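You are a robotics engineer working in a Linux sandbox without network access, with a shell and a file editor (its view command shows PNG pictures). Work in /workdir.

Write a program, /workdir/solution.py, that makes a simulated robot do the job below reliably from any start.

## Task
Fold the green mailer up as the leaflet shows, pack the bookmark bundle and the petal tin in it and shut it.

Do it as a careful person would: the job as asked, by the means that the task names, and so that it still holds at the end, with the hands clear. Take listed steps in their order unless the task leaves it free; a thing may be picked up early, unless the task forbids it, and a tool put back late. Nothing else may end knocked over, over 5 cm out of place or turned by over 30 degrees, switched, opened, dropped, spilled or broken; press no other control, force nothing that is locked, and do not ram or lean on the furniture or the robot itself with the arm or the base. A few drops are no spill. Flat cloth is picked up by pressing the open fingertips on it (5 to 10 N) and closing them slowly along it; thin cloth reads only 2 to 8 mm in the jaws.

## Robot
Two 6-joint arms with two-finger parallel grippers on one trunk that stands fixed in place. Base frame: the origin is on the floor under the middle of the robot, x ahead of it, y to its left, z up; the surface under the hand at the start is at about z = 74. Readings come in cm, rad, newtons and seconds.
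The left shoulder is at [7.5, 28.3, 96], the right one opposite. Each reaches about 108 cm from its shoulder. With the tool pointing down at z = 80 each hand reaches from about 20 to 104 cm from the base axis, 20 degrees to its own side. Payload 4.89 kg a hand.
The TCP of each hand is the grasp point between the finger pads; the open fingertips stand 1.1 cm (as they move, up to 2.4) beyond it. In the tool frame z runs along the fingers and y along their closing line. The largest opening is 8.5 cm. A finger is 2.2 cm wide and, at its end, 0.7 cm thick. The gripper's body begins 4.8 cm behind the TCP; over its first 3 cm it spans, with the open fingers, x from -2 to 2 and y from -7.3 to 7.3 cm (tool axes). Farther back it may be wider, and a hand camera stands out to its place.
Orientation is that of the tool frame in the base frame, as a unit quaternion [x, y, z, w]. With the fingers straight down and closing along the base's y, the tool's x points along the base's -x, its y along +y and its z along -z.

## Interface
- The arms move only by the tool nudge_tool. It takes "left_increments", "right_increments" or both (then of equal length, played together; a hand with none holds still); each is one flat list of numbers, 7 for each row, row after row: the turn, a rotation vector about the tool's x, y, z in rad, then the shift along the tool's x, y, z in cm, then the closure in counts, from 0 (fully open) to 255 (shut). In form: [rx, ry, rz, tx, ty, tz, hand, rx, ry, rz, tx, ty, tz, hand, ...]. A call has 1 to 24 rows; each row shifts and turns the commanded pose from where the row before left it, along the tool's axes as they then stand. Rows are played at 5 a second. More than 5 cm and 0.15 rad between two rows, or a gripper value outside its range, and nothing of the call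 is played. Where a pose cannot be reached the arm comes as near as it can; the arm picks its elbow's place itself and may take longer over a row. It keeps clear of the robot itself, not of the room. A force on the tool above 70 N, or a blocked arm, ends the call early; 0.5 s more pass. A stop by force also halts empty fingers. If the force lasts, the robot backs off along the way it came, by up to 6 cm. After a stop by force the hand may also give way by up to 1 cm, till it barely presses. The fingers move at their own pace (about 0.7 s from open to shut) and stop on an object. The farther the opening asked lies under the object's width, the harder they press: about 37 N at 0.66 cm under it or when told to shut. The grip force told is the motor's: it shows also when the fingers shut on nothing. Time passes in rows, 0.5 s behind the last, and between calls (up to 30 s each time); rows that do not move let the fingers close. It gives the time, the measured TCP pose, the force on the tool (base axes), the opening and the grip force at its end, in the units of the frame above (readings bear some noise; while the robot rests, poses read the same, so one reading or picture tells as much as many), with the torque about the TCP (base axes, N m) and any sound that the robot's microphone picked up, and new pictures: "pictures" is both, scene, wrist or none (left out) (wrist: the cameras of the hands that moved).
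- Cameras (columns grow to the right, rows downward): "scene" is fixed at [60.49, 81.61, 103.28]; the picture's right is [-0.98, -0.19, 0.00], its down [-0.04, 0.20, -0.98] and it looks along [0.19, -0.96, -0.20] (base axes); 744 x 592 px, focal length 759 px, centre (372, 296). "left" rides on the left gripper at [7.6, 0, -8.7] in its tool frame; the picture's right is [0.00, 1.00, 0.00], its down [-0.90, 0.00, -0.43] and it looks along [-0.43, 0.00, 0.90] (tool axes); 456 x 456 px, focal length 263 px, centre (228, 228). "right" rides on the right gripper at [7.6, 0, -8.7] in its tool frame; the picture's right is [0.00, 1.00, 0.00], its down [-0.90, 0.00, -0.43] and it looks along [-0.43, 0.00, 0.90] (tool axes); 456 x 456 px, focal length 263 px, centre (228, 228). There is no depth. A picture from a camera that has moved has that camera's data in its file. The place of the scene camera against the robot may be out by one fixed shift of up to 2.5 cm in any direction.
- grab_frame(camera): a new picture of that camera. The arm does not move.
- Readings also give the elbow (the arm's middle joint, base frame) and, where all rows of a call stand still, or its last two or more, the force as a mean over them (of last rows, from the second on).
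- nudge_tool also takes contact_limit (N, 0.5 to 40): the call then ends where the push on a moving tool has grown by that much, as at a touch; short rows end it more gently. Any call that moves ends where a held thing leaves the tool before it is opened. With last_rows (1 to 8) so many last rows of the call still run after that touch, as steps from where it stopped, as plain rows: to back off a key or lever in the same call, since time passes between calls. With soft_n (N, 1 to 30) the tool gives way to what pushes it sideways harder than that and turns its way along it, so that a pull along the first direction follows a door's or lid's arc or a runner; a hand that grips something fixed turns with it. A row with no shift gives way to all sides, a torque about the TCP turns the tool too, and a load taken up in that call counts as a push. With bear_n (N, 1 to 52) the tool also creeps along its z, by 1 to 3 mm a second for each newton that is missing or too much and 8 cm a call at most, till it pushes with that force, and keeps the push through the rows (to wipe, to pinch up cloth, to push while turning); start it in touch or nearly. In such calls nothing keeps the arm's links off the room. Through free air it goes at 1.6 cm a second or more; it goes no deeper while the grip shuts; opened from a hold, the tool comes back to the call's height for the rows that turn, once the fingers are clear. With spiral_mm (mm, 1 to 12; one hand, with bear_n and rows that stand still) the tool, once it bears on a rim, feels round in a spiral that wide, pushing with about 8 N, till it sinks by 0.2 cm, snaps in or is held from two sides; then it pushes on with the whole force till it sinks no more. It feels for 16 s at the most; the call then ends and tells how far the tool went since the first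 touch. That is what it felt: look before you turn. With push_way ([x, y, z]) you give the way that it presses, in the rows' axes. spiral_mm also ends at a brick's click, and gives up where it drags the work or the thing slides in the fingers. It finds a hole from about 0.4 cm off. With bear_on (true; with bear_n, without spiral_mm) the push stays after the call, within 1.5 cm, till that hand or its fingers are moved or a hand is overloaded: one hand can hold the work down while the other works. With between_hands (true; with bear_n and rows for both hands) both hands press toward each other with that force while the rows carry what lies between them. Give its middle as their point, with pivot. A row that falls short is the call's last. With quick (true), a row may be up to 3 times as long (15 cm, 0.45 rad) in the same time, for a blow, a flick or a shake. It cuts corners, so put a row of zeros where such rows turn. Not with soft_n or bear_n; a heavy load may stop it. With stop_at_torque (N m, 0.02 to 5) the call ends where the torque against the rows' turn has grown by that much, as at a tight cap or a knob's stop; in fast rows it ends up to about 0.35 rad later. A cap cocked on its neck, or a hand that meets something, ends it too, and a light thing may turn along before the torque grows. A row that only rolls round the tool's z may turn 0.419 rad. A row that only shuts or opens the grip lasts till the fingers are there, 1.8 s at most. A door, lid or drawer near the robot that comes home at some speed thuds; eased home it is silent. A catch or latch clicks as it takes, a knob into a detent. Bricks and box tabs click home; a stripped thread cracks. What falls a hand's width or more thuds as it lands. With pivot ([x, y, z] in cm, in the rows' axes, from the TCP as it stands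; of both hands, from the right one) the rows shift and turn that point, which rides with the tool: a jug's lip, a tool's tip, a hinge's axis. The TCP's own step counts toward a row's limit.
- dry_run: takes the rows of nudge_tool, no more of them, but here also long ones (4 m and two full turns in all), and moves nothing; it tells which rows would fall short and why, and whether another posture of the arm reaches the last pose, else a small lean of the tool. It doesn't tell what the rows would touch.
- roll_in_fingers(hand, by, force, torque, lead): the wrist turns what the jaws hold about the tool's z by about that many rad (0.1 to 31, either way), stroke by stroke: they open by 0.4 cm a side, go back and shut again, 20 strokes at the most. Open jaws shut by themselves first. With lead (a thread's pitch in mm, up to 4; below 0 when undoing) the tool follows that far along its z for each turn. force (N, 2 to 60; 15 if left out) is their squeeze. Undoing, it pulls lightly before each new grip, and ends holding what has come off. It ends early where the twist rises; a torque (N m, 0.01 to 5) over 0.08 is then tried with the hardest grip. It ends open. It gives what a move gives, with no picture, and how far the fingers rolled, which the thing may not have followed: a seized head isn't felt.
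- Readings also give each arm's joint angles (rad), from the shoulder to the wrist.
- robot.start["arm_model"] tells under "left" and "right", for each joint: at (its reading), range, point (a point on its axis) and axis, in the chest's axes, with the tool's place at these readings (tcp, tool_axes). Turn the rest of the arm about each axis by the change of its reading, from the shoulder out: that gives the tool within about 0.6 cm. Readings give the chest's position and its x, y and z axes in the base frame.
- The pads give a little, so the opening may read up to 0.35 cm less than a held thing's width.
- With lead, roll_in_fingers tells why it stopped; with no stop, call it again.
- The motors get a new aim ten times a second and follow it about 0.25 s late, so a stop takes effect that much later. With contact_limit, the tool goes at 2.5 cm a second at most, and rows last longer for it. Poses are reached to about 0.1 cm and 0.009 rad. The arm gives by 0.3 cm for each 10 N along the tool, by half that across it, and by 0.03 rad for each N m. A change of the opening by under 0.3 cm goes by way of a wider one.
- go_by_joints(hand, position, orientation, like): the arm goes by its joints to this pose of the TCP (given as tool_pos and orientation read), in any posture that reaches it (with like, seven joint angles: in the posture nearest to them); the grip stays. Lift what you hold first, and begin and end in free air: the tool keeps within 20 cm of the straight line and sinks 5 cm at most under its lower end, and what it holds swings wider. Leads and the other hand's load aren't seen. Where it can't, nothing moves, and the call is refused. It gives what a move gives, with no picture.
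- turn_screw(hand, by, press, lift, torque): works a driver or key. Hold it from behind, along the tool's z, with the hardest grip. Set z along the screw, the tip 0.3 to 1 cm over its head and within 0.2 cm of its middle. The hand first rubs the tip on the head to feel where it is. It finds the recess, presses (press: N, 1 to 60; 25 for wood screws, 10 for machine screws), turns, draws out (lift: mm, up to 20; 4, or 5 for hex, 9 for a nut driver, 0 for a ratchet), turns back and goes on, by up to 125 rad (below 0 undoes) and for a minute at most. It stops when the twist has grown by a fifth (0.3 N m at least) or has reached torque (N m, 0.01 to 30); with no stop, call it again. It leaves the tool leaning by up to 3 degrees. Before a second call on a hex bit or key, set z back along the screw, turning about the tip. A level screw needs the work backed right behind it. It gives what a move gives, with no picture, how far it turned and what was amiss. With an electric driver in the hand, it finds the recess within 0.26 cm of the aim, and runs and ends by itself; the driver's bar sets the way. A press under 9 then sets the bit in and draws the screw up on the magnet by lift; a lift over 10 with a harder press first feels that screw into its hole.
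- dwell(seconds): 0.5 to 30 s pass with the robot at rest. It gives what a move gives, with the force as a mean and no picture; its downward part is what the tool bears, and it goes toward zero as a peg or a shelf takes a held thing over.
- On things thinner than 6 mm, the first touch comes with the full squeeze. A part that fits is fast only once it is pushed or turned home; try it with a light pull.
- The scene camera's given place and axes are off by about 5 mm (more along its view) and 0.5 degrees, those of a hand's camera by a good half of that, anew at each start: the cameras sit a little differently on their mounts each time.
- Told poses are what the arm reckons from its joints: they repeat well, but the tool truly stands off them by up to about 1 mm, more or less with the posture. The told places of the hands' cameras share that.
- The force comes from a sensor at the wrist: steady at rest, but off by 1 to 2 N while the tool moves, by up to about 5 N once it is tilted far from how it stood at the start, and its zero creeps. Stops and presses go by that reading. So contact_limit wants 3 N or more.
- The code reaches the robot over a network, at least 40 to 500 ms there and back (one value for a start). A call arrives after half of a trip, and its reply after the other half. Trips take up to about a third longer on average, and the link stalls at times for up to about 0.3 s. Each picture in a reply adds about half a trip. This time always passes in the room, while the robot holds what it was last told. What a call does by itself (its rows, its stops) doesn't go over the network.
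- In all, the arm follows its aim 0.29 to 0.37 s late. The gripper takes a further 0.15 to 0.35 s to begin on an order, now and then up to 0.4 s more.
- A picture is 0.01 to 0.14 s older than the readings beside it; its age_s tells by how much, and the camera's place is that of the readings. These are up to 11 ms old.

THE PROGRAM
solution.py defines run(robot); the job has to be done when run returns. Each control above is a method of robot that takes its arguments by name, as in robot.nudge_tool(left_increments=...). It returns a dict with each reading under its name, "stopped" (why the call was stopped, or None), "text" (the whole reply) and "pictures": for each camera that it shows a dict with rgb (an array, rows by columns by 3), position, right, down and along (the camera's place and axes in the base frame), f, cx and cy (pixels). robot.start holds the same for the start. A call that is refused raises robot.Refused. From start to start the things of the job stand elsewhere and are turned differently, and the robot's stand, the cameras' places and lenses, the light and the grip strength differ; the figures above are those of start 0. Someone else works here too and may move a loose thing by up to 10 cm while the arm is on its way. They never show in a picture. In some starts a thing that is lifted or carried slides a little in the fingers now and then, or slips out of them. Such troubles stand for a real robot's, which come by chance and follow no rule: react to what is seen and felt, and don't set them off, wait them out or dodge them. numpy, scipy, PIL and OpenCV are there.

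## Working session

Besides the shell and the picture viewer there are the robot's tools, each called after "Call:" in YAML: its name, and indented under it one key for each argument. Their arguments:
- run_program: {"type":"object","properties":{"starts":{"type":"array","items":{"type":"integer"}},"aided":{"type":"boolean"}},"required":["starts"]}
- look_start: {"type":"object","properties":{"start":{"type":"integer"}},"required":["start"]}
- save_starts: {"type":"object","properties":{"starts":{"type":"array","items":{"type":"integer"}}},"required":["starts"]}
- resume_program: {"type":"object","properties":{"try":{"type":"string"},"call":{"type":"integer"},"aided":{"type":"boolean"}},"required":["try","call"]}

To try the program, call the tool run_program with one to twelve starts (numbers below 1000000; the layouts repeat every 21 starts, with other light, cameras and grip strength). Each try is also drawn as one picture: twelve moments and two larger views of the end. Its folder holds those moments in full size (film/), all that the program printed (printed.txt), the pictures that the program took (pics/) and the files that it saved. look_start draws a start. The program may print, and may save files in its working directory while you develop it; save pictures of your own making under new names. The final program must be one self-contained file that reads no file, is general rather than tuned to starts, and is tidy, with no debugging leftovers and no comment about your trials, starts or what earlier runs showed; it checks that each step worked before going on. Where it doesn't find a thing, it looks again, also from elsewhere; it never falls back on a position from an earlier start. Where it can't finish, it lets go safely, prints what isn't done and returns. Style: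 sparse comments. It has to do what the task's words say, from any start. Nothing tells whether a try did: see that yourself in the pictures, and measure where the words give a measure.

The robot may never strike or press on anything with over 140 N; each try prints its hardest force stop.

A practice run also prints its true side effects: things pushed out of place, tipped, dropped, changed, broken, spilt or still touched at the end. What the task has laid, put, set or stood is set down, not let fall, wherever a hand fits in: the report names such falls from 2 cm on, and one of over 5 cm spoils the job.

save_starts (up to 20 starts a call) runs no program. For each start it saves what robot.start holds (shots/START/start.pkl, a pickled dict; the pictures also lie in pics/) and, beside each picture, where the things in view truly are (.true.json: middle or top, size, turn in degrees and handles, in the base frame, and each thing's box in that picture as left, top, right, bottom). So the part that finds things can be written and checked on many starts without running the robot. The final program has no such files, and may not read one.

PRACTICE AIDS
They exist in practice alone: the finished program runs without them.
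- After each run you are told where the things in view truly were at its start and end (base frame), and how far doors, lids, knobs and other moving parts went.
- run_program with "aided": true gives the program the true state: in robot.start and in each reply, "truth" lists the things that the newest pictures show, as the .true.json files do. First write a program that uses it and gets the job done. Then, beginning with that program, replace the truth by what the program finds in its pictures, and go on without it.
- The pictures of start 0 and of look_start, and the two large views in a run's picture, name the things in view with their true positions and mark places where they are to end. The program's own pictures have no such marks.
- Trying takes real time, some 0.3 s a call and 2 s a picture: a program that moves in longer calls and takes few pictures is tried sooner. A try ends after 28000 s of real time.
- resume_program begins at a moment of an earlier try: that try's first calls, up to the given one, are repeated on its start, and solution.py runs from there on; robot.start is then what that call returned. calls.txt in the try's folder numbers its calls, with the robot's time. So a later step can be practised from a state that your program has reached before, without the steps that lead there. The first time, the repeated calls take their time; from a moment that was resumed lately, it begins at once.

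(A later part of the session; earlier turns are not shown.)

Call:
run_program:
  starts: [3,24,45,213,2,23,12]

```text
start 3: the program ran to its end; ended at 95 s after 36 calls; force stops 0; side effects: none; picture: runs/073_start3/film.png
truly, at the start (base frame, cm): green mailer middle [80.2, -22.5, 74.1], turned 22.0 degrees; bookmark bundle middle [79.6, 24.1, 74.8], turned 62.0 degrees; green mailer inside top [80.1, -22.1, 74.3], turned 22.0 degrees; petal tin middle [75.2, -43.4, 74.9], turned 10.0 degrees; green mailer left inner wall middle [63.0, -29.6, 74.1], turned to 0.0 degrees (shut 90.0, open 0.0); green mailer left wall top middle [65.9, -28.4, 74.1], turned to 0.0 degrees (shut 90.0, open 0.0); green mailer left outer wall middle [68.9, -27.1, 74.1], turned to -0.0 degrees (shut 90.0, open 0.0); green mailer left front ear middle [72.8, -34.6, 74.1], turned to -0.0 degrees (shut 90.0, open 0.0); green mailer left back ear middle [66.4, -19.1, 74.1], turned to 0.0 degrees (shut 90.0, open 0.0); green mailer tuck flap middle [70.8, 0.6, 74.1], turned to -0.0 degrees (shut 90.0, open 0.0); green mailer left lid wing middle [64.2, -10.7, 74.1], turned to 0.0 degrees (shut 90.0, open 0.0); green mailer front wall middle [83.5, -30.4, 74.1], turned to 0.0 degrees (shut 90.0, open 0.0); green mailer back wall middle [77.0, -14.6, 74.1], turned to -0.0 degrees (shut 90.0, open 0.0); green mailer lid middle [73.8, -6.8, 74.1], turned to -0.0 degrees (shut 90.0, open 0.0); green mailer right lid wing middle [83.3, -2.8, 74.1], turned to 0.0 degrees (shut 90.0, open 0.0)
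truly, at the end (base frame, cm): green mailer middle [64.5, 5.5, 74.2], turned -89.0 degrees; bookmark bundle middle [87.3, 38.8, 74.8], turned 63.0 degrees; green mailer inside top [64.9, 5.5, 74.3], turned -89.0 degrees; petal tin middle [75.2, -43.4, 74.9], turned 10.0 degrees; green mailer right front ear middle [56.4, -6.2, 74.2], turned to 0.9 degrees (shut 90.0, open 0.0); green mailer left front ear middle [55.8, 16.7, 74.2], turned to 0.6 degrees (shut 90.0, open 0.0); green mailer left wall top middle [64.1, 20.9, 74.2], turned to 0.1 degrees (shut 90.0, open 0.0); green mailer left inner wall middle [64.0, 24.1, 74.2], turned to 0.0 degrees (shut 90.0, open 0.0); green mailer left outer wall middle [64.2, 17.7, 74.2], turned to 0.3 degrees (shut 90.0, open 0.0); green mailer right outer wall middle [64.8, -6.8, 74.2], turned to 0.3 degrees (shut 90.0, open 0.0); green mailer right wall top middle [64.9, -10.0, 74.2], turned to -0.3 degrees (shut 90.0, open 0.0); green mailer right inner wall middle [65.0, -13.2, 74.2], turned to -0.2 degrees (shut 90.0, open 0.0); green mailer front wall middle [56.0, 5.2, 74.1], turned to -0.3 degrees (shut 90.0, open 0.0); green mailer left back ear middle [72.6, 17.2, 74.2], turned to 0.3 degrees (shut 90.0, open 0.0); green mailer right back ear middle [73.2, -5.8, 74.2], turned to 0.3 degrees (shut 90.0, open 0.0)
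truly, parts that move: green mailer left inner wall turns from 90 (shut) to 0 (open) degrees: 0 at the start, 0 to 0 on the way, 0 at the end; green mailer left wall top turns from 90 (shut) to 0 (open) degrees: 0 at the start, 0 to 0.1 on the way, 0.1 at the end; green mailer left outer wall turns from 90 (shut) to 0 (open) degrees: -0 at the start, -0.1 to 0.3 on the way, 0.3 at the end; green mailer left front ear turns from 90 (shut) to 0 (open) degrees: -0 at the start, -0 to 0.7 on the way, 0.6 at the end; green mailer left back ear turns from 90 (shut) to 0 (open) degrees: 0 at the start, 0 to 0.3 on the way, 0.3 at the end; green mailer tuck flap turns from 90 (shut) to 0 (open) degrees: -0 at the start, -0 to -0 on the way, 0 at the end; green mailer left lid wing turns from 90 (shut) to 0 (open) degrees: 0 at the start, 0 to 0.4 on the way, 0.4 at the end; green mailer front wall turns from 90 (shut) to 0 (open) degrees: 0 at the start, -0.3 to 0 on the way, -0.3 at the end

start 24: the program ran to its end; ended at 98 s after 36 calls; force stops 0; side effects: none; picture: runs/073_start24/film.png
truly, at the start (base frame, cm): green mailer middle [80.2, -22.5, 74.1], turned 22.0 degrees; bookmark bundle middle [79.6, 24.1, 74.8], turned 62.0 degrees; green mailer inside top [80.1, -22.1, 74.3], turned 22.0 degrees; petal tin middle [75.2, -43.4, 74.9], turned 10.0 degrees; green mailer left inner wall middle [63.0, -29.6, 74.1], turned to 0.0 degrees (shut 90.0, open 0.0); green mailer left wall top middle [65.9, -28.4, 74.1], turned to 0.0 degrees (shut 90.0, open 0.0); green mailer tuck flap middle [70.8, 0.6, 74.1], turned to -0.0 degrees (shut 90.0, open 0.0); green mailer left outer wall middle [68.9, -27.1, 74.1], turned to -0.0 degrees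 (shut 90.0, open 0.0); green mailer left front ear middle [72.8, -34.6, 74.1], turned to -0.0 degrees (shut 90.0, open 0.0); green mailer left lid wing middle [64.2, -10.7, 74.1], turned to 0.0 degrees (shut 90.0, open 0.0); green mailer left back ear middle [66.4, -19.1, 74.1], turned to 0.0 degrees (shut 90.0, open 0.0); green mailer lid middle [73.8, -6.8, 74.1], turned to -0.0 degrees (shut 90.0, open 0.0); green mailer right lid wing middle [83.3, -2.8, 74.1], turned to 0.0 degrees (shut 90.0, open 0.0)
truly, at the end (base frame, cm): green mailer middle [65.0, 6.1, 74.2], turned -88.0 degrees; bookmark bundle middle [86.3, 39.6, 74.8], turned 62.0 degrees; green mailer inside top [65.4, 6.2, 74.3], turned -88.0 degrees; petal tin middle [75.2, -43.4, 74.9], turned 10.0 degrees; green mailer left front ear middle [56.3, 17.4, 74.2], turned to 1.0 degrees (shut 90.0, open 0.0); green mailer right front ear middle [56.9, -5.6, 74.1], turned to -0.2 degrees (shut 90.0, open 0.0); green mailer left wall top middle [64.6, 21.6, 74.2], turned to 0.1 degrees (shut 90.0, open 0.0); green mailer left outer wall middle [64.7, 18.4, 74.2], turned to 0.0 degrees (shut 90.0, open 0.0); green mailer left inner wall middle [64.5, 24.8, 74.2], turned to 0.0 degrees (shut 90.0, open 0.0); green mailer right wall top middle [65.4, -9.3, 74.2], turned to 0.0 degrees (shut 90.0, open 0.0); green mailer right outer wall middle [65.4, -6.1, 74.2], turned to 0.0 degrees (shut 90.0, open 0.0); green mailer right inner wall middle [65.5, -12.5, 74.2], turned to -0.0 degrees (shut 90.0, open 0.0); green mailer front wall middle [56.5, 5.9, 74.2], turned to 0.0 degrees (shut 90.0, open 0.0); green mailer left back ear middle [73.1, 17.9, 74.2], turned to 0.0 degrees (shut 90.0, open 0.0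); green mailer right back ear middle [73.7, -5.1, 74.2], turned to 0.3 degrees (shut 90.0, open 0.0)
truly, parts that move: green mailer left inner wall turns from 90 (shut) to 0 (open) degrees: 0 at the start, 0 to 0 on the way, 0 at the end; green mailer left wall top turns from 90 (shut) to 0 (open) degrees: 0 at the start, 0 to 0.1 on the way, 0.1 at the end; green mailer tuck flap turns from 90 (shut) to 0 (open) degrees: -0 at the start, -0 to -0 on the way, 0 at the end; green mailer left outer wall turns from 90 (shut) to 0 (open) degrees: -0 at the start, -0.2 to -0 on the way, 0 at the end; green mailer left front ear turns from 90 (shut) to 0 (open) degrees: -0 at the start, -0 to 1 on the way, 1 at the end; green mailer left lid wing turns from 90 (shut) to 0 (open) degrees: 0 at the start, 0 to 0 on the way, 0 at the end; green mailer left back ear turns from 90 (shut) to 0 (open) degrees: 0 at the start, 0 to 0 on the way, 0 at the end; green mailer lid turns from 90 (shut) to 0 (open) degrees: -0 at the start, -0 to -0 on the way, -0 at the end

start 45: the program ran to its end; ended at 97 s after 36 calls; force stops 0; side effects: none; picture: runs/073_start45/film.png
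truly, at the start (base frame, cm): green mailer middle [80.2, -22.5, 74.1], turned 22.0 degrees; bookmark bundle middle [79.6, 24.1, 74.8], turned 62.0 degrees; green mailer inside top [80.1, -22.1, 74.3], turned 22.0 degrees; petal tin middle [75.2, -43.4, 74.9], turned 10.0 degrees; green mailer left inner wall middle [63.0, -29.6, 74.1], turned to 0.0 degrees (shut 90.0, open 0.0); green mailer left wall top middle [65.9, -28.4, 74.1], turned to 0.0 degrees (shut 90.0, open 0.0); green mailer left outer wall middle [68.9, -27.1, 74.1], turned to -0.0 degrees (shut 90.0, open 0.0); green mailer left back ear middle [66.4, -19.1, 74.1], turned to 0.0 degrees (shut 90.0, open 0.0); green mailer left front ear middle [72.8, -34.6, 74.1], turned to -0.0 degrees (shut 90.0, open 0.0); green mailer left lid wing middle [64.2, -10.7, 74.1], turned to 0.0 degrees (shut 90.0, open 0.0); green mailer tuck flap middle [70.8, 0.6, 74.1], turned to -0.0 degrees (shut 90.0, open 0.0); green mailer back wall middle [77.0, -14.6, 74.1], turned to -0.0 degrees (shut 90.0, open 0.0); green mailer front wall middle [83.5, -30.4, 74.1], turned to 0.0 degrees (shut 90.0, open 0.0); green mailer lid middle [73.8, -6.8, 74.1], turned to -0.0 degrees (shut 90.0, open 0.0); green mailer right lid wing middle [83.3, -2.8, 74.1], turned to 0.0 degrees (shut 90.0, open 0.0)
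truly, at the end (base frame, cm): green mailer middle [65.1, 6.1, 74.2], turned -88.0 degrees; bookmark bundle middle [86.6, 39.8, 74.8], turned 63.0 degrees; green mailer inside top [65.5, 6.1, 74.3], turned -88.0 degrees; petal tin middle [75.2, -43.4, 74.9], turned 10.0 degrees; green mailer right front ear middle [57.0, -5.6, 74.2], turned to 1.4 degrees (shut 90.0, open 0.0); green mailer left front ear middle [56.3, 17.3, 74.1], turned to 0.1 degrees (shut 90.0, open 0.0); green mailer left wall top middle [64.6, 21.6, 74.2], turned to 0.1 degrees (shut 90.0, open 0.0); green mailer left outer wall middle [64.7, 18.3, 74.2], turned to 0.0 degrees (shut 90.0, open 0.0); green mailer right wall top middle [65.5, -9.4, 74.2], turned to 0.0 degrees (shut 90.0, open 0.0); green mailer left inner wall middle [64.5, 24.7, 74.2], turned to 0.0 degrees (shut 90.0, open 0.0); green mailer right outer wall middle [65.4, -6.2, 74.2], turned to 0.0 degrees (shut 90.0, open 0.0); green mailer right inner wall middle [65.6, -12.6, 74.2], turned to 0.0 degrees (shut 90.0, open 0.0); green mailer front wall middle [56.5, 5.8, 74.1], turned to -0.4 degrees (shut 90.0, open 0.0); green mailer left back ear middle [73.1, 17.8, 74.2], turned to 0.0 degrees (shut 90.0, open 0.0); green mailer right back ear middle [73.8, -5.2, 74.2], turned to 0.0 degrees (shut 90.0, open 0.0)
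truly, parts that move: green mailer left inner wall turns from 90 (shut) to 0 (open) degrees: 0 at the start, 0 to 0 on the way, 0 at the end; green mailer left wall top turns from 90 (shut) to 0 (open) degrees: 0 at the start, 0 to 0.1 on the way, 0.1 at the end; green mailer left outer wall turns from 90 (shut) to 0 (open) degrees: -0 at the start, -0.2 to -0 on the way, 0 at the end; green mailer left back ear turns from 90 (shut) to 0 (open) degrees: 0 at the start, 0 to 0 on the way, 0 at the end; green mailer left front ear turns from 90 (shut) to 0 (open) degrees: -0 at the start, -0 to 0.1 on the way, 0.1 at the end; green mailer left lid wing turns from 90 (shut) to 0 (open) degrees: 0 at the start, 0 to 0 on the way, 0 at the end; green mailer tuck flap turns from 90 (shut) to 0 (open) degrees: -0 at the start, -0 to 0.1 on the way, 0.1 at the end; green mailer back wall turns from 90 (shut) to 0 (open) degrees: -0 at the start, -0.2 to -0 on the way, -0 at the end

start 213: the program ran to its end; ended at 99 s after 36 calls; force stops 0; side effects: none; picture: runs/073_start213/film.png
truly, at the start (base frame, cm): green mailer middle [80.2, -22.5, 74.1], turned 22.0 degrees; bookmark bundle middle [79.6, 24.1, 74.8], turned 62.0 degrees; green mailer inside top [80.1, -22.1, 74.3], turned 22.0 degrees; petal tin middle [75.2, -43.4, 74.9], turned 10.0 degrees; green mailer tuck flap middle [70.8, 0.6, 74.1], turned to -0.0 degrees (shut 90.0, open 0.0); green mailer lid middle [73.8, -6.8, 74.1], turned to -0.0 degrees (shut 90.0, open 0.0); green mailer left lid wing middle [64.2, -10.7, 74.1], turned to 0.0 degrees (shut 90.0, open 0.0); green mailer left front ear middle [72.8, -34.7, 74.1], turned to -0.0 degrees (shut 90.0, open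 0.0); green mailer left inner wall middle [63.0, -29.6, 74.1], turned to 0.0 degrees (shut 90.0, open 0.0); green mailer left wall top middle [65.9, -28.4, 74.1], turned to 0.0 degrees (shut 90.0, open 0.0); green mailer left outer wall middle [68.9, -27.2, 74.1], turned to -0.0 degrees (shut 90.0, open 0.0); green mailer right lid wing middle [83.3, -2.8, 74.1], turned to 0.0 degrees (shut 90.0, open 0.0); green mailer back wall middle [77.0, -14.6, 74.1], turned to -0.0 degrees (shut 90.0, open 0.0); green mailer left back ear middle [66.4, -19.1, 74.1], turned to 0.0 degrees (shut 90.0, open 0.0); green mailer front wall middle [83.5, -30.4, 74.1], turned to 0.0 degrees (shut 90.0, open 0.0); green mailer right back ear middle [87.7, -10.4, 74.1], turned to 0.0 degrees (shut 90.0, open 0.0)
truly, at the end (base frame, cm): green mailer middle [65.0, 6.5, 74.2], turned -88.0 degrees; bookmark bundle middle [87.1, 40.0, 74.8], turned 62.0 degrees; green mailer inside top [65.4, 6.6, 74.3], turned -88.0 degrees; petal tin middle [75.2, -43.4, 74.9], turned 10.0 degrees; green mailer left front ear middle [56.2, 17.7, 74.1], turned to -0.1 degrees (shut 90.0, open 0.0); green mailer right front ear middle [57.0, -5.2, 74.1], turned to -0.1 degrees (shut 90.0, open 0.0); green mailer left wall top middle [64.4, 22.0, 74.2], turned to 0.1 degrees (shut 90.0, open 0.0); green mailer left outer wall middle [64.5, 18.8, 74.2], turned to 0.0 degrees (shut 90.0, open 0.0); green mailer left inner wall middle [64.3, 25.2, 74.2], turned to 0.0 degrees (shut 90.0, open 0.0); green mailer right wall top middle [65.6, -8.9, 74.2], turned to 0.0 degrees (shut 90.0, open 0.0); green mailer right outer wall middle [65.4, -5.7, 74.2], turned to 0.0 degrees (shut 90.0, open 0.0); green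 mailer right inner wall middle [65.7, -12.1, 74.2], turned to -0.0 degrees (shut 90.0, open 0.0); green mailer front wall middle [56.5, 6.2, 74.2], turned to 0.1 degrees (shut 90.0, open 0.0); green mailer left back ear middle [73.0, 18.3, 74.2], turned to 0.0 degrees (shut 90.0, open 0.0); green mailer right back ear middle [73.8, -4.6, 74.2], turned to 0.0 degrees (shut 90.0, open 0.0)
truly, parts that move: green mailer tuck flap turns from 90 (shut) to 0 (open) degrees: -0 at the start, -0 to 0.1 on the way, 0.1 at the end; green mailer lid turns from 90 (shut) to 0 (open) degrees: -0 at the start, -0 to 0.1 on the way, 0 at the end; green mailer left lid wing turns from 90 (shut) to 0 (open) degrees: 0 at the start, 0 to 0 on the way, 0 at the end; green mailer left front ear turns from 90 (shut) to 0 (open) degrees: -0 at the start, -0.1 to -0 on the way, -0.1 at the end; green mailer left inner wall turns from 90 (shut) to 0 (open) degrees: 0 at the start, 0 to 0 on the way, 0 at the end; green mailer left wall top turns from 90 (shut) to 0 (open) degrees: 0 at the start, 0 to 0.1 on the way, 0.1 at the end; green mailer left outer wall turns from 90 (shut) to 0 (open) degrees: -0 at the start, -0.3 to -0 on the way, 0 at the end; green mailer right lid wing turns from 90 (shut) to 0 (open) degrees: 0 at the start, 0 to 0 on the way, 0 at the end

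start 2: the program ran to its end; ended at 118 s after 50 calls; force stops 0; side effects: none; picture: runs/073_start2/film.png
truly, at the start (base frame, cm): green mailer middle [82.0, -6.5, 74.1], turned 145.0 degrees; bookmark bundle middle [100.7, 21.5, 74.8], turned -113.0 degrees; green mailer inside top [81.8, -6.8, 74.3], turned 145.0 degrees; petal tin middle [75.0, -39.1, 74.9], turned 134.0 degrees; green mailer tuck flap middle [67.7, -26.9, 74.1], turned to -0.0 degrees (shut 90.0, open 0.0); green mailer right lid wing middle [63.8, -14.5, 74.1], turned to 0.0 degrees (shut 90.0, open 0.0); green mailer lid middle [72.3, -20.3, 74.1], turned to -0.0 degrees (shut 90.0, open 0.0); green mailer left lid wing middle [80.7, -26.4, 74.1], turned to 0.0 degrees (shut 90.0, open 0.0); green mailer back wall middle [77.1, -13.5, 74.1], turned to -0.0 degrees (shut 90.0, open 0.0); green mailer right back ear middle [67.8, -6.8, 74.1], turned to 0.0 degrees (shut 90.0, open 0.0); green mailer left back ear middle [86.6, -20.0, 74.1], turned to 0.0 degrees (shut 90.0, open 0.0)
truly, at the end (base frame, cm): green mailer middle [70.3, 5.6, 74.2], turned -92.0 degrees; bookmark bundle middle [92.2, 38.2, 74.8], turned -114.0 degrees; green mailer inside top [70.7, 5.6, 74.3], turned -92.0 degrees; petal tin middle [75.0, -39.1, 74.9], turned 134.0 degrees; green mailer left front ear middle [62.2, 17.4, 74.2], turned to 0.0 degrees (shut 90.0, open 0.0); green mailer right front ear middle [61.5, -5.6, 74.2], turned to 0.3 degrees (shut 90.0, open 0.0); green mailer right wall top middle [69.7, -9.9, 74.2], turned to 0.0 degrees (shut 90.0, open 0.0); green mailer right outer wall middle [69.9, -6.6, 74.2], turned to 0.0 degrees (shut 90.0, open 0.0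); green mailer right inner wall middle [69.6, -13.1, 74.2], turned to 0.0 degrees (shut 90.0, open 0.0); green mailer left wall top middle [70.8, 21.1, 74.2], turned to 0.4 degrees (shut 90.0, open 0.0); green mailer left outer wall middle [70.7, 17.8, 74.2], turned to -0.0 degrees (shut 90.0, open 0.0); green mailer left inner wall middle [70.9, 24.2, 74.2], turned to -0.0 degrees (shut 90.0, open 0.0); green mailer front wall middle [61.7, 5.9, 74.2], turned to 0.1 degrees (shut 90.0, open 0.0); green mailer right back ear middle [78.3, -6.2, 74.2], turned to 0.0 degrees (shut 90.0, open 0.0); green mailer left back ear middle [79.1, 16.8, 74.2], turned to 0.2 degrees (shut 90.0, open 0.0)
truly, parts that move: green mailer tuck flap turns from 90 (shut) to 0 (open) degrees: -0 at the start, -0 to -0 on the way, 0 at the end; green mailer right lid wing turns from 90 (shut) to 0 (open) degrees: 0 at the start, 0 to 0 on the way, 0 at the end; green mailer lid turns from 90 (shut) to 0 (open) degrees: -0 at the start, -0 to -0 on the way, 0 at the end; green mailer left lid wing turns from 90 (shut) to 0 (open) degrees: 0 at the start, 0 to 0 on the way, 0 at the end; green mailer back wall turns from 90 (shut) to 0 (open) degrees: -0 at the start, -0.1 to -0 on the way, 0 at the end; green mailer right back ear turns from 90 (shut) to 0 (open) degrees: 0 at the start, 0 to 0 on the way, 0 at the end; green mailer left back ear turns from 90 (shut) to 0 (open) degrees: 0 at the start, 0 to 0.2 on the way, 0.2 at the end; green mailer front wall turns from 90 (shut) to 0 (open) degrees: 0 at the start, 0 to 0.1 on the way, 0.1 at the end

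start 23: the program ran to its end; ended at 117 s after 50 calls; force stops 0; side effects: none; picture: runs/073_start23/film.png
truly, at the start (base frame, cm): green mailer middle [82.0, -6.5, 74.1], turned 145.0 degrees; bookmark bundle middle [100.7, 21.5, 74.8], turned -113.0 degrees; green mailer inside top [81.8, -6.8, 74.3], turned 145.0 degrees; petal tin middle [75.0, -39.1, 74.9], turned 134.0 degrees; green mailer tuck flap middle [67.7, -26.9, 74.1], turned to -0.0 degrees (shut 90.0, open 0.0); green mailer lid middle [72.3, -20.3, 74.1], turned to -0.0 degrees (shut 90.0, open 0.0); green mailer left lid wing middle [80.7, -26.4, 74.1], turned to 0.0 degrees (shut 90.0, open 0.0); green mailer right lid wing middle [63.8, -14.5, 74.1], turned to 0.0 degrees (shut 90.0, open 0.0); green mailer back wall middle [77.1, -13.5, 74.1], turned to -0.0 degrees (shut 90.0, open 0.0); green mailer right inner wall middle [66.8, 4.2, 74.1], turned to 0.0 degrees (shut 90.0, open 0.0); green mailer left back ear middle [86.6, -20.0, 74.1], turned to 0.0 degrees (shut 90.0, open 0.0); green mailer right back ear middle [67.8, -6.8, 74.1], turned to 0.0 degrees (shut 90.0, open 0.0); green mailer right wall top middle [69.4, 2.4, 74.1], turned to 0.0 degrees (shut 90.0, open 0.0); green mailer right outer wall middle [72.0, 0.6, 74.1], turned to -0.0 degrees (shut 90.0, open 0.0); green mailer right front ear middle [77.5, 7.0, 74.1], turned to -0.0 degrees (shut 90.0, open 0.0); green mailer left outer wall middle [92.1, -13.5, 74.1], turned to -0.0 degrees (shut 90.0, open 0.0)
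truly, at the end (base frame, cm): green mailer middle [69.7, 6.2, 74.2], turned -91.0 degrees; bookmark bundle middle [92.3, 38.8, 74.8], turned -120.0 degrees; green mailer inside top [70.1, 6.2, 74.3], turned -91.0 degrees; petal tin middle [75.0, -39.1, 74.9], turned 134.0 degrees; green mailer left front ear middle [61.5, 17.9, 74.2], turned to 0.0 degrees (shut 90.0, open 0.0); green mailer right front ear middle [61.0, -5.1, 74.1], turned to -0.2 degrees (shut 90.0, open 0.0); green mailer right wall top middle [69.3, -9.3, 74.1], turned to 0.0 degrees (shut 90.0, open 0.0); green mailer right outer wall middle [69.4, -6.0, 74.2], turned to -0.0 degrees (shut 90.0, open 0.0); green mailer left wall top middle [70.0, 21.7, 74.2], turned to 0.4 degrees (shut 90.0, open 0.0); green mailer left outer wall middle [69.9, 18.5, 74.1], turned to -0.0 degrees (shut 90.0, open 0.0); green mailer right inner wall middle [69.2, -12.5, 74.2], turned to 0.0 degrees (shut 90.0, open 0.0); green mailer left inner wall middle [70.1, 24.9, 74.2], turned to 0.0 degrees (shut 90.0, open 0.0); green mailer front wall middle [61.1, 6.4, 74.2], turned to 0.1 degrees (shut 90.0, open 0.0); green mailer right back ear middle [77.8, -5.5, 74.2], turned to 0.0 degrees (shut 90.0, open 0.0); green mailer left back ear middle [78.3, 17.5, 74.2], turned to 0.0 degrees (shut 90.0, open 0.0)
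truly, parts that move: green mailer tuck flap turns from 90 (shut) to 0 (open) degrees: -0 at the start, -0 to -0 on the way, 0 at the end; green mailer lid turns from 90 (shut) to 0 (open) degrees: -0 at the start, -0 to -0 on the way, 0 at the end; green mailer left lid wing turns from 90 (shut) to 0 (open) degrees: 0 at the start, 0 to 0 on the way, 0 at the end; green mailer right lid wing turns from 90 (shut) to 0 (open) degrees: 0 at the start, 0 to 0 on the way, 0 at the end; green mailer back wall turns from 90 (shut) to 0 (open) degrees: -0 at the start, -0.1 to -0 on the way, -0 at the end; green mailer right inner wall turns from 90 (shut) to 0 (open) degrees: 0 at the start, 0 to 0 on the way, 0 at the end; green mailer left back ear turns from 90 (shut) to 0 (open) degrees: 0 at the start, 0 to 0 on the way, 0 at the end; green mailer right back ear turns from 90 (shut) to 0 (open) degrees: 0 at the start, 0 to 0 on the way, 0 at the end

start 12: the program ran to its end; ended at 116 s after 44 calls; force stops 0; side effects: none; picture: runs/073_start12/film.png
truly, at the start (base frame, cm): green mailer middle [84.5, -5.1, 74.1], turned 123.0 degrees; bookmark bundle middle [81.2, 28.7, 74.8], turned -153.0 degrees; green mailer inside top [84.1, -5.3, 74.3], turned 123.0 degrees; petal tin middle [79.5, -47.3, 74.9], turned -95.0 degrees; green mailer tuck flap middle [63.6, -18.8, 74.1], turned to -0.0 degrees (shut 90.0, open 0.0); green mailer right inner wall middle [74.2, 10.5, 74.1], turned to 0.0 degrees (shut 90.0, open 0.0); green mailer right wall top middle [75.9, 7.9, 74.1], turned to 0.0 degrees (shut 90.0, open 0.0); green mailer left lid wing middle [75.9, -23.1, 74.1], turned to 0.0 degrees (shut 90.0, open 0.0); green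 mailer lid middle [70.3, -14.4, 74.1], turned to -0.0 degrees (shut 90.0, open 0.0); green mailer right back ear middle [71.1, -0.1, 74.1], turned to 0.0 degrees (shut 90.0, open 0.0); green mailer right outer wall middle [77.7, 5.2, 74.1], turned to -0.0 degrees (shut 90.0, open 0.0); green mailer right lid wing middle [64.5, -5.8, 74.1], turned to 0.0 degrees (shut 90.0, open 0.0); green mailer right front ear middle [85.1, 9.2, 74.1], turned to -0.0 degrees (shut 90.0, open 0.0); green mailer left back ear middle [83.8, -19.3, 74.1], turned to 0.0 degrees (shut 90.0, open 0.0); green mailer back wall middle [77.3, -9.8, 74.1], turned to -0.0 degrees (shut 90.0, open 0.0)
truly, at the end (base frame, cm): green mailer middle [69.8, 6.5, 74.2], turned -90.0 degrees; bookmark bundle middle [87.4, 41.1, 74.8], turned -153.0 degrees; green mailer inside top [70.2, 6.5, 74.3], turned -90.0 degrees; petal tin middle [79.5, -47.3, 74.9], turned -95.0 degrees; green mailer right front ear middle [61.3, -4.9, 74.2], turned to 0.7 degrees (shut 90.0, open 0.0); green mailer left front ear middle [61.5, 18.0, 74.2], turned to 0.0 degrees (shut 90.0, open 0.0); green mailer right wall top middle [69.7, -9.0, 74.2], turned to -0.1 degrees (shut 90.0, open 0.0); green mailer right outer wall middle [69.7, -5.8, 74.2], turned to 0.0 degrees (shut 90.0, open 0.0); green mailer left wall top middle [69.9, 22.0, 74.2], turned to 0.6 degrees (shut 90.0, open 0.0); green mailer left outer wall middle [69.9, 18.7, 74.1], turned to -0.0 degrees (shut 90.0, open 0.0); green mailer right inner wall middle [69.6, -12.2, 74.2], turned to 0.1 degrees (shut 90.0, open 0.0); green mailer left inner wall middle [69.9, 25.1, 74.2], turned to -0.0 degrees (shut 90.0, open 0.0); green mailer front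 wall middle [61.3, 6.5, 74.2], turned to 0.1 degrees (shut 90.0, open 0.0); green mailer right back ear middle [78.1, -5.1, 74.2], turned to 0.0 degrees (shut 90.0, open 0.0); green mailer left back ear middle [78.3, 17.9, 74.2], turned to -0.0 degrees (shut 90.0, open 0.0)
truly, parts that move: green mailer tuck flap turns from 90 (shut) to 0 (open) degrees: -0 at the start, -0 to -0 on the way, 0 at the end; green mailer right inner wall turns from 90 (shut) to 0 (open) degrees: 0 at the start, 0 to 0.1 on the way, 0.1 at the end; green mailer right wall top turns from 90 (shut) to 0 (open) degrees: 0 at the start, -0.1 to 0 on the way, -0.1 at the end; green mailer left lid wing turns from 90 (shut) to 0 (open) degrees: 0 at the start, 0 to 0 on the way, 0 at the end; green mailer lid turns from 90 (shut) to 0 (open) degrees: -0 at the start, -0 to -0 on the way, 0 at the end; green mailer right back ear turns from 90 (shut) to 0 (open) degrees: 0 at the start, 0 to 0 on the way, 0 at the end; green mailer right outer wall turns from 90 (shut) to 0 (open) degrees: -0 at the start, -0 to -0 on the way, 0 at the end; green mailer right lid wing turns from 90 (shut) to 0 (open) degrees: 0 at the start, 0 to 0 on the way, 0 at the end
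```

```bash
cd /workdir; dev/logs 073 "cage|NOTE|TROUB|SETB|blank" 130 | grep -v SETB
```

```text
== 073_start12
#18 40s blank est 84.2 -5.0 123 
#24 66s cage (([-11., 23]), 0) (([17., -8]), 0) to [79.71 11.02] 177
#27 69s blank est 79.2 10.9 176 
#33 90s cage (([11., 23]), 0) (([-16., -7]), 1) to [74.87 8.95] -124
#36 94s blank est 74.0 9.3 -125 
#41 111s cage (([16., -8]), 0) (([-16., 8]), 0) to [69.96 6.27] -90
#44 115s blank est 69.6 6.6 -90 
== 073_start2
#24 50s blank est 82.6 -6.7 145 
#30 72s cage (([-11., 23]), 0) (([17., -8]), 0) to [80.15 9.94] 177
#33 75s blank est 81.1 9.9 175 
#39 97s cage (([11., 23]), 0) (([-16., -7]), 1) to [74.89 7.78] -122
#42 100s blank est 74.1 8.3 -125 
#47 114s cage (([16., -8]), 0) (([-16., 8]), 0) to [70.39 5.4] -91
#50 117s blank est 69.5 5.4 -92 
== 073_start213
#18 42s blank est 80.2 -22.5 22 
#24 70s cage (([-16., -8]), 0) (([11., 23]), 0) to [72.3 2.31] -25
#27 73s blank est 72.4 2.2 -24 
#33 95s cage (([16., -8]), 0) (([-10., 24]), 0) to [64.82 6.43] -89
#36 99s blank est 64.9 6.5 -88 
== 073_start23
#24 52s blank est 81.9 -6.1 145 
#30 73s cage (([-11., 23]), 0) (([17., -8]), 0) to [79.44 10.61] 177
#33 76s blank est 79.2 11.0 -183 
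#39 96s cage (([11., 23]), 0) (([-16., -7]), 1) to [74.18 8.38] -122
#42 99s blank est 73.6 9.1 -123 
#47 114s cage (([16., -8]), 0) (([-16., 8]), 0) to [69.71 5.93] -90
#50 117s blank est 69.3 6.0 -91 
== 073_start24
#18 38s blank est 80.3 -22.3 22 
#24 66s cage (([-16., -8]), 0) (([11., 23]), 0) to [72.33 1.92] -26
#27 70s blank est 72.3 2.1 -24 
#33 93s cage (([16., -8]), 0) (([-10., 24]), 0) to [64.88 6.11] -90
#36 97s blank est 65.1 6.2 -88 
== 073_start3
#18 37s blank est 80.5 -22.6 22 
#24 64s cage (([-16., -8]), 0) (([11., 23]), 0) to [72.77 1.99] -24
#27 68s blank est 72.9 1.9 -22 
#33 90s cage (([16., -8]), 0) (([-10., 24]), 0) to [65.16 6.23] -90
#36 94s blank est 64.7 5.3 -88 
== 073_start45
#18 39s blank est 79.8 -22.6 22 
#24 66s cage (([-16., -8]), 0) (([11., 23]), 0) to [72.59 1.78] -24
#27 70s blank est 72.2 1.6 -22 
#33 93s cage (([16., -8]), 0) (([-10., 24]), 0) to [64.99 6.06] -90
#36 97s blank est 64.6 5.9 -88 
```

```bash
cd /workdir/dev; ./mk final; rm -rf p_074; cp -r p p_074; awk 'length>120{print FILENAME": "FNR}' ../solution.py; python3 -m pyflakes ../solution.py 2>&1 | head; wc ../solution.py; timeout 500 python3 mock.py 0 11 4 2>&1 | grep -v -E ' card [01]\.[0-9]$|push_front|push_back:(7|8|9|10|11)|r low|blank|carry|draw|square_walls' | head -12
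```

```text
python3.13: No module named pyflakes
 1496  8098 69855 ../solution.py
layout 4 calls 236 time 626
```

Call:
run_program:
  starts: [253,254,255,259,260,264,268,262,265,267,272]

```text
start 253: the program ran to its end; ended at 675 s after 260 calls; force stops 0; side effects: none; picture: runs/074_start253/film.png
truly, at the start (base frame, cm): green mailer middle [86.4, 2.2, 74.1], turned 129.0 degrees; bookmark bundle middle [86.8, 32.1, 74.8], turned -32.0 degrees; green mailer inside top [86.1, 1.9, 74.3], turned 129.0 degrees; petal tin middle [93.2, -31.1, 74.9], turned 129.0 degrees; green mailer tuck flap middle [67.1, -13.6, 74.1], turned to -0.0 degrees (shut 90.0, open 0.0); green mailer left lid wing middle [79.7, -16.6, 74.1], turned to 0.0 degrees (shut 90.0, open 0.0); green mailer lid middle [73.3, -8.6, 74.1], turned to -0.0 degrees (shut 90.0, open 0.0); green mailer right lid wing middle [66.7, -0.6, 74.1], turned to 0.0 degrees (shut 90.0, open 0.0); green mailer left back ear middle [87.1, -12.0, 74.1], turned to 0.0 degrees (shut 90.0, open 0.0); green mailer back wall middle [79.8, -3.3, 74.1], turned to -0.0 degrees (shut 90.0, open 0.0)
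truly, at the end (base frame, cm): green mailer middle [69.0, 6.7, 74.1], turned -88.0 degrees; green mailer lid middle [69.3, 6.7, 79.9], turned to 92.2 degrees (shut 90.0, open 0.0); green mailer left wall top middle [68.7, 15.7, 79.9], turned to 91.9 degrees (shut 90.0, open 0.0); green mailer tuck flap middle [63.7, 6.5, 77.4], turned to 86.7 degrees (shut 90.0, open 0.0); green mailer right wall top middle [69.3, -2.4, 79.9], turned to 90.5 degrees (shut 90.0, open 0.0); green mailer front wall middle [63.1, 6.5, 77.0], turned to 86.1 degrees (shut 90.0, open 0.0); green mailer left lid wing middle [69.0, 14.9, 77.8], turned to 89.6 degrees (shut 90.0, open 0.0); green mailer right lid wing middle [69.5, -1.6, 77.8], turned to 88.9 degrees (shut 90.0, open 0.0); green mailer left front ear middle [65.3, 15.6, 77.1], turned to 89.5 degrees (shut 90.0, open 0.0); green mailer right front ear middle [65.9, -2.5, 77.1], turned to 89.5 degrees (shut 90.0, open 0.0); green mailer left inner wall middle [68.7, 15.3, 77.1], turned to 87.4 degrees (shut 90.0, open 0.0); green mailer right inner wall middle [69.2, -2.0, 77.1], turned to 88.8 degrees (shut 90.0, open 0.0); green mailer back wall middle [74.7, 6.8, 77.1], turned to 87.9 degrees (shut 90.0, open 0.0); green mailer left outer wall middle [68.7, 16.0, 77.1], turned to 89.5 degrees (shut 90.0, open 0.0); green mailer right outer wall middle [69.3, -2.7, 77.1], turned to 89.5 degrees (shut 90.0, open 0.0)
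truly, parts that move: green mailer tuck flap turns from 90 (shut) to 0 (open) degrees: -0 at the start, -0 to 105.4 on the way, 86.7 at the end; green mailer left lid wing turns from 90 (shut) to 0 (open) degrees: 0 at the start, 0 to 172 on the way, 89.6 at the end; green mailer lid turns from 90 (shut) to 0 (open) degrees: -0 at the start, -5.4 to 92.2 on the way, 92.2 at the end; green mailer right lid wing turns from 90 (shut) to 0 (open) degrees: 0 at the start, 0 to 170.9 on the way, 88.9 at the end; green mailer left back ear turns from 90 (shut) to 0 (open) degrees: 0 at the start, -3.2 to 161.3 on the way, 89.5 at the end; green mailer back wall turns from 90 (shut) to 0 (open) degrees: -0 at the start, -0 to 136.5 on the way, 87.9 at the end; green mailer right inner wall turns from 90 (shut) to 0 (open) degrees: 0 at the start, 0 to 108.3 on the way, 88.8 at the end; green mailer right wall top turns from 90 (shut) to 0 (open) degrees: 0 at the start, -0.1 to 98.2 on the way, 90.5 at the end

start 254: the program ran to its end; ended at 889 s after 289 calls; force stops 0; side effects: none; picture: runs/074_start254/film.png
truly, at the start (base frame, cm): green mailer middle [82.0, -6.4, 74.1], turned 145.0 degrees; bookmark bundle middle [100.7, 21.5, 74.8], turned -113.0 degrees; green mailer inside top [81.8, -6.8, 74.3], turned 145.0 degrees; petal tin middle [75.0, -39.0, 74.9], turned 134.0 degrees; green mailer tuck flap middle [67.7, -26.9, 74.1], turned to -0.0 degrees (shut 90.0, open 0.0); green mailer lid middle [72.3, -20.3, 74.1], turned to -0.0 degrees (shut 90.0, open 0.0); green mailer left lid wing middle [80.7, -26.3, 74.1], turned to 0.0 degrees (shut 90.0, open 0.0); green mailer right lid wing middle [63.8, -14.5, 74.1], turned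 to 0.0 degrees (shut 90.0, open 0.0); green mailer back wall middle [77.1, -13.5, 74.1], turned to -0.0 degrees (shut 90.0, open 0.0); green mailer left back ear middle [86.6, -19.9, 74.1], turned to 0.0 degrees (shut 90.0, open 0.0); green mailer right back ear middle [67.8, -6.7, 74.1], turned to 0.0 degrees (shut 90.0, open 0.0)
truly, at the end (base frame, cm): green mailer middle [75.9, 7.4, 74.1], turned -90.0 degrees; green mailer lid middle [76.5, 7.4, 80.0], turned to 93.7 degrees (shut 90.0, open 0.0); green mailer tuck flap middle [70.7, 7.4, 77.6], turned to 84.3 degrees (shut 90.0, open 0.0); green mailer right wall top middle [75.9, -1.6, 80.0], turned to 90.1 degrees (shut 90.0, open 0.0); green mailer left wall top middle [75.9, 16.5, 79.9], turned to 91.3 degrees (shut 90.0, open 0.0); green mailer front wall middle [69.9, 7.4, 77.0], turned to 84.4 degrees (shut 90.0, open 0.0); green mailer right lid wing middle [76.4, -0.7, 77.9], turned to 91.0 degrees (shut 90.0, open 0.0); green mailer left lid wing middle [76.4, 15.6, 77.9], turned to 91.2 degrees (shut 90.0, open 0.0); green mailer right front ear middle [72.4, -1.6, 77.1], turned to 89.4 degrees (shut 90.0, open 0.0); green mailer left front ear middle [72.4, 16.4, 77.1], turned to 89.4 degrees (shut 90.0, open 0.0); green mailer right inner wall middle [75.9, -1.2, 77.1], turned to 89.2 degrees (shut 90.0, open 0.0); green mailer left inner wall middle [75.9, 16.1, 77.1], turned to 88.0 degrees (shut 90.0, open 0.0); green mailer back wall middle [81.8, 7.4, 77.1], turned to 85.3 degrees (shut 90.0, open 0.0); green mailer right outer wall middle [75.9, -1.9, 77.1], turned to 89.5 degrees (shut 90.0, open 0.0); green mailer left outer wall middle [75.9, 16.8, 77.1], turned to 89.5 degrees (shut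 90.0, open 0.0)
truly, parts that move: green mailer tuck flap turns from 90 (shut) to 0 (open) degrees: -0 at the start, -0 to 104.4 on the way, 84.3 at the end; green mailer lid turns from 90 (shut) to 0 (open) degrees: -0 at the start, -6.4 to 93.7 on the way, 93.7 at the end; green mailer left lid wing turns from 90 (shut) to 0 (open) degrees: 0 at the start, 0 to 172 on the way, 91.2 at the end; green mailer right lid wing turns from 90 (shut) to 0 (open) degrees: 0 at the start, 0 to 172 on the way, 91 at the end; green mailer back wall turns from 90 (shut) to 0 (open) degrees: -0 at the start, -0.1 to 136 on the way, 85.3 at the end; green mailer left back ear turns from 90 (shut) to 0 (open) degrees: 0 at the start, -2.3 to 163.8 on the way, 89.5 at the end; green mailer right back ear turns from 90 (shut) to 0 (open) degrees: 0 at the start, -2.3 to 160.4 on the way, 89.4 at the end; green mailer front wall turns from 90 (shut) to 0 (open) degrees: 0 at the start, 0 to 134.5 on the way, 84.4 at the end

start 255: the program ran to its end; ended at 723 s after 249 calls; force stops 0; side effects: none; picture: runs/074_start255/film.png
truly, at the start (base frame, cm): green mailer middle [80.2, -22.5, 74.1], turned 22.0 degrees; bookmark bundle middle [79.6, 24.1, 74.8], turned 62.0 degrees; green mailer inside top [80.1, -22.1, 74.3], turned 22.0 degrees; petal tin middle [75.2, -43.4, 74.9], turned 10.0 degrees; green mailer tuck flap middle [70.8, 0.6, 74.1], turned to -0.0 degrees (shut 90.0, open 0.0); green mailer lid middle [73.8, -6.8, 74.1], turned to -0.0 degrees (shut 90.0, open 0.0); green mailer left lid wing middle [64.2, -10.7, 74.1], turned to 0.0 degrees (shut 90.0, open 0.0); green mailer left inner wall middle [63.0, -29.6, 74.1],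 turned to 0.0 degrees (shut 90.0, open 0.0); green mailer left front ear middle [72.8, -34.6, 74.1], turned to -0.0 degrees (shut 90.0, open 0.0); green mailer left wall top middle [65.9, -28.4, 74.1], turned to 0.0 degrees (shut 90.0, open 0.0); green mailer right lid wing middle [83.3, -2.8, 74.1], turned to 0.0 degrees (shut 90.0, open 0.0); green mailer left outer wall middle [68.9, -27.1, 74.1], turned to -0.0 degrees (shut 90.0, open 0.0); green mailer back wall middle [77.0, -14.6, 74.1], turned to -0.0 degrees (shut 90.0, open 0.0); green mailer left back ear middle [66.4, -19.1, 74.1], turned to 0.0 degrees (shut 90.0, open 0.0); green mailer front wall middle [83.5, -30.4, 74.1], turned to 0.0 degrees (shut 90.0, open 0.0)
truly, at the end (base frame, cm): green mailer middle [68.1, 6.4, 74.1], turned -90.0 degrees; green mailer lid middle [68.6, 6.4, 80.0], turned to 92.7 degrees (shut 90.0, open 0.0); green mailer tuck flap middle [62.9, 6.5, 77.6], turned to 85.9 degrees (shut 90.0, open 0.0); green mailer left wall top middle [68.1, 15.4, 79.9], turned to 91.0 degrees (shut 90.0, open 0.0); green mailer right wall top middle [68.0, -2.6, 80.0], turned to 89.0 degrees (shut 90.0, open 0.0); green mailer front wall middle [62.3, 6.5, 77.0], turned to 86.6 degrees (shut 90.0, open 0.0); green mailer left lid wing middle [68.5, 14.6, 77.9], turned to 90.4 degrees (shut 90.0, open 0.0); green mailer right lid wing middle [68.4, -1.8, 77.9], turned to 90.7 degrees (shut 90.0, open 0.0); green mailer left front ear middle [64.8, 15.5, 77.1], turned to 89.5 degrees (shut 90.0, open 0.0); green mailer right front ear middle [64.7, -2.6, 77.1], turned to 89.5 degrees (shut 90.0, open 0.0); green mailer left inner wall middle [68.1, 15.1, 77.1], turned to 88.3 degrees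 (shut 90.0, open 0.0); green mailer right inner wall middle [68.0, -2.2, 77.1], turned to 90.3 degrees (shut 90.0, open 0.0); green mailer back wall middle [73.9, 6.4, 77.1], turned to 86.5 degrees (shut 90.0, open 0.0); green mailer left outer wall middle [68.1, 15.8, 77.1], turned to 89.5 degrees (shut 90.0, open 0.0); green mailer right outer wall middle [68.0, -2.9, 77.1], turned to 89.5 degrees (shut 90.0, open 0.0)
truly, parts that move: green mailer tuck flap turns from 90 (shut) to 0 (open) degrees: -0 at the start, -0 to 106.2 on the way, 85.9 at the end; green mailer lid turns from 90 (shut) to 0 (open) degrees: -0 at the start, -6.1 to 92.7 on the way, 92.7 at the end; green mailer left lid wing turns from 90 (shut) to 0 (open) degrees: 0 at the start, 0 to 172 on the way, 90.4 at the end; green mailer left inner wall turns from 90 (shut) to 0 (open) degrees: 0 at the start, 0 to 109.9 on the way, 88.3 at the end; green mailer left front ear turns from 90 (shut) to 0 (open) degrees: -0 at the start, -0.2 to 163.4 on the way, 89.5 at the end; green mailer left wall top turns from 90 (shut) to 0 (open) degrees: 0 at the start, 0 to 94.4 on the way, 91 at the end; green mailer right lid wing turns from 90 (shut) to 0 (open) degrees: 0 at the start, 0 to 172 on the way, 90.7 at the end; green mailer left outer wall turns from 90 (shut) to 0 (open) degrees: -0 at the start, -0.3 to 90.3 on the way, 89.5 at the end

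start 259: the program ran to its end; ended at 758 s after 286 calls; force stops 0; side effects: none; picture: runs/074_start259/film.png
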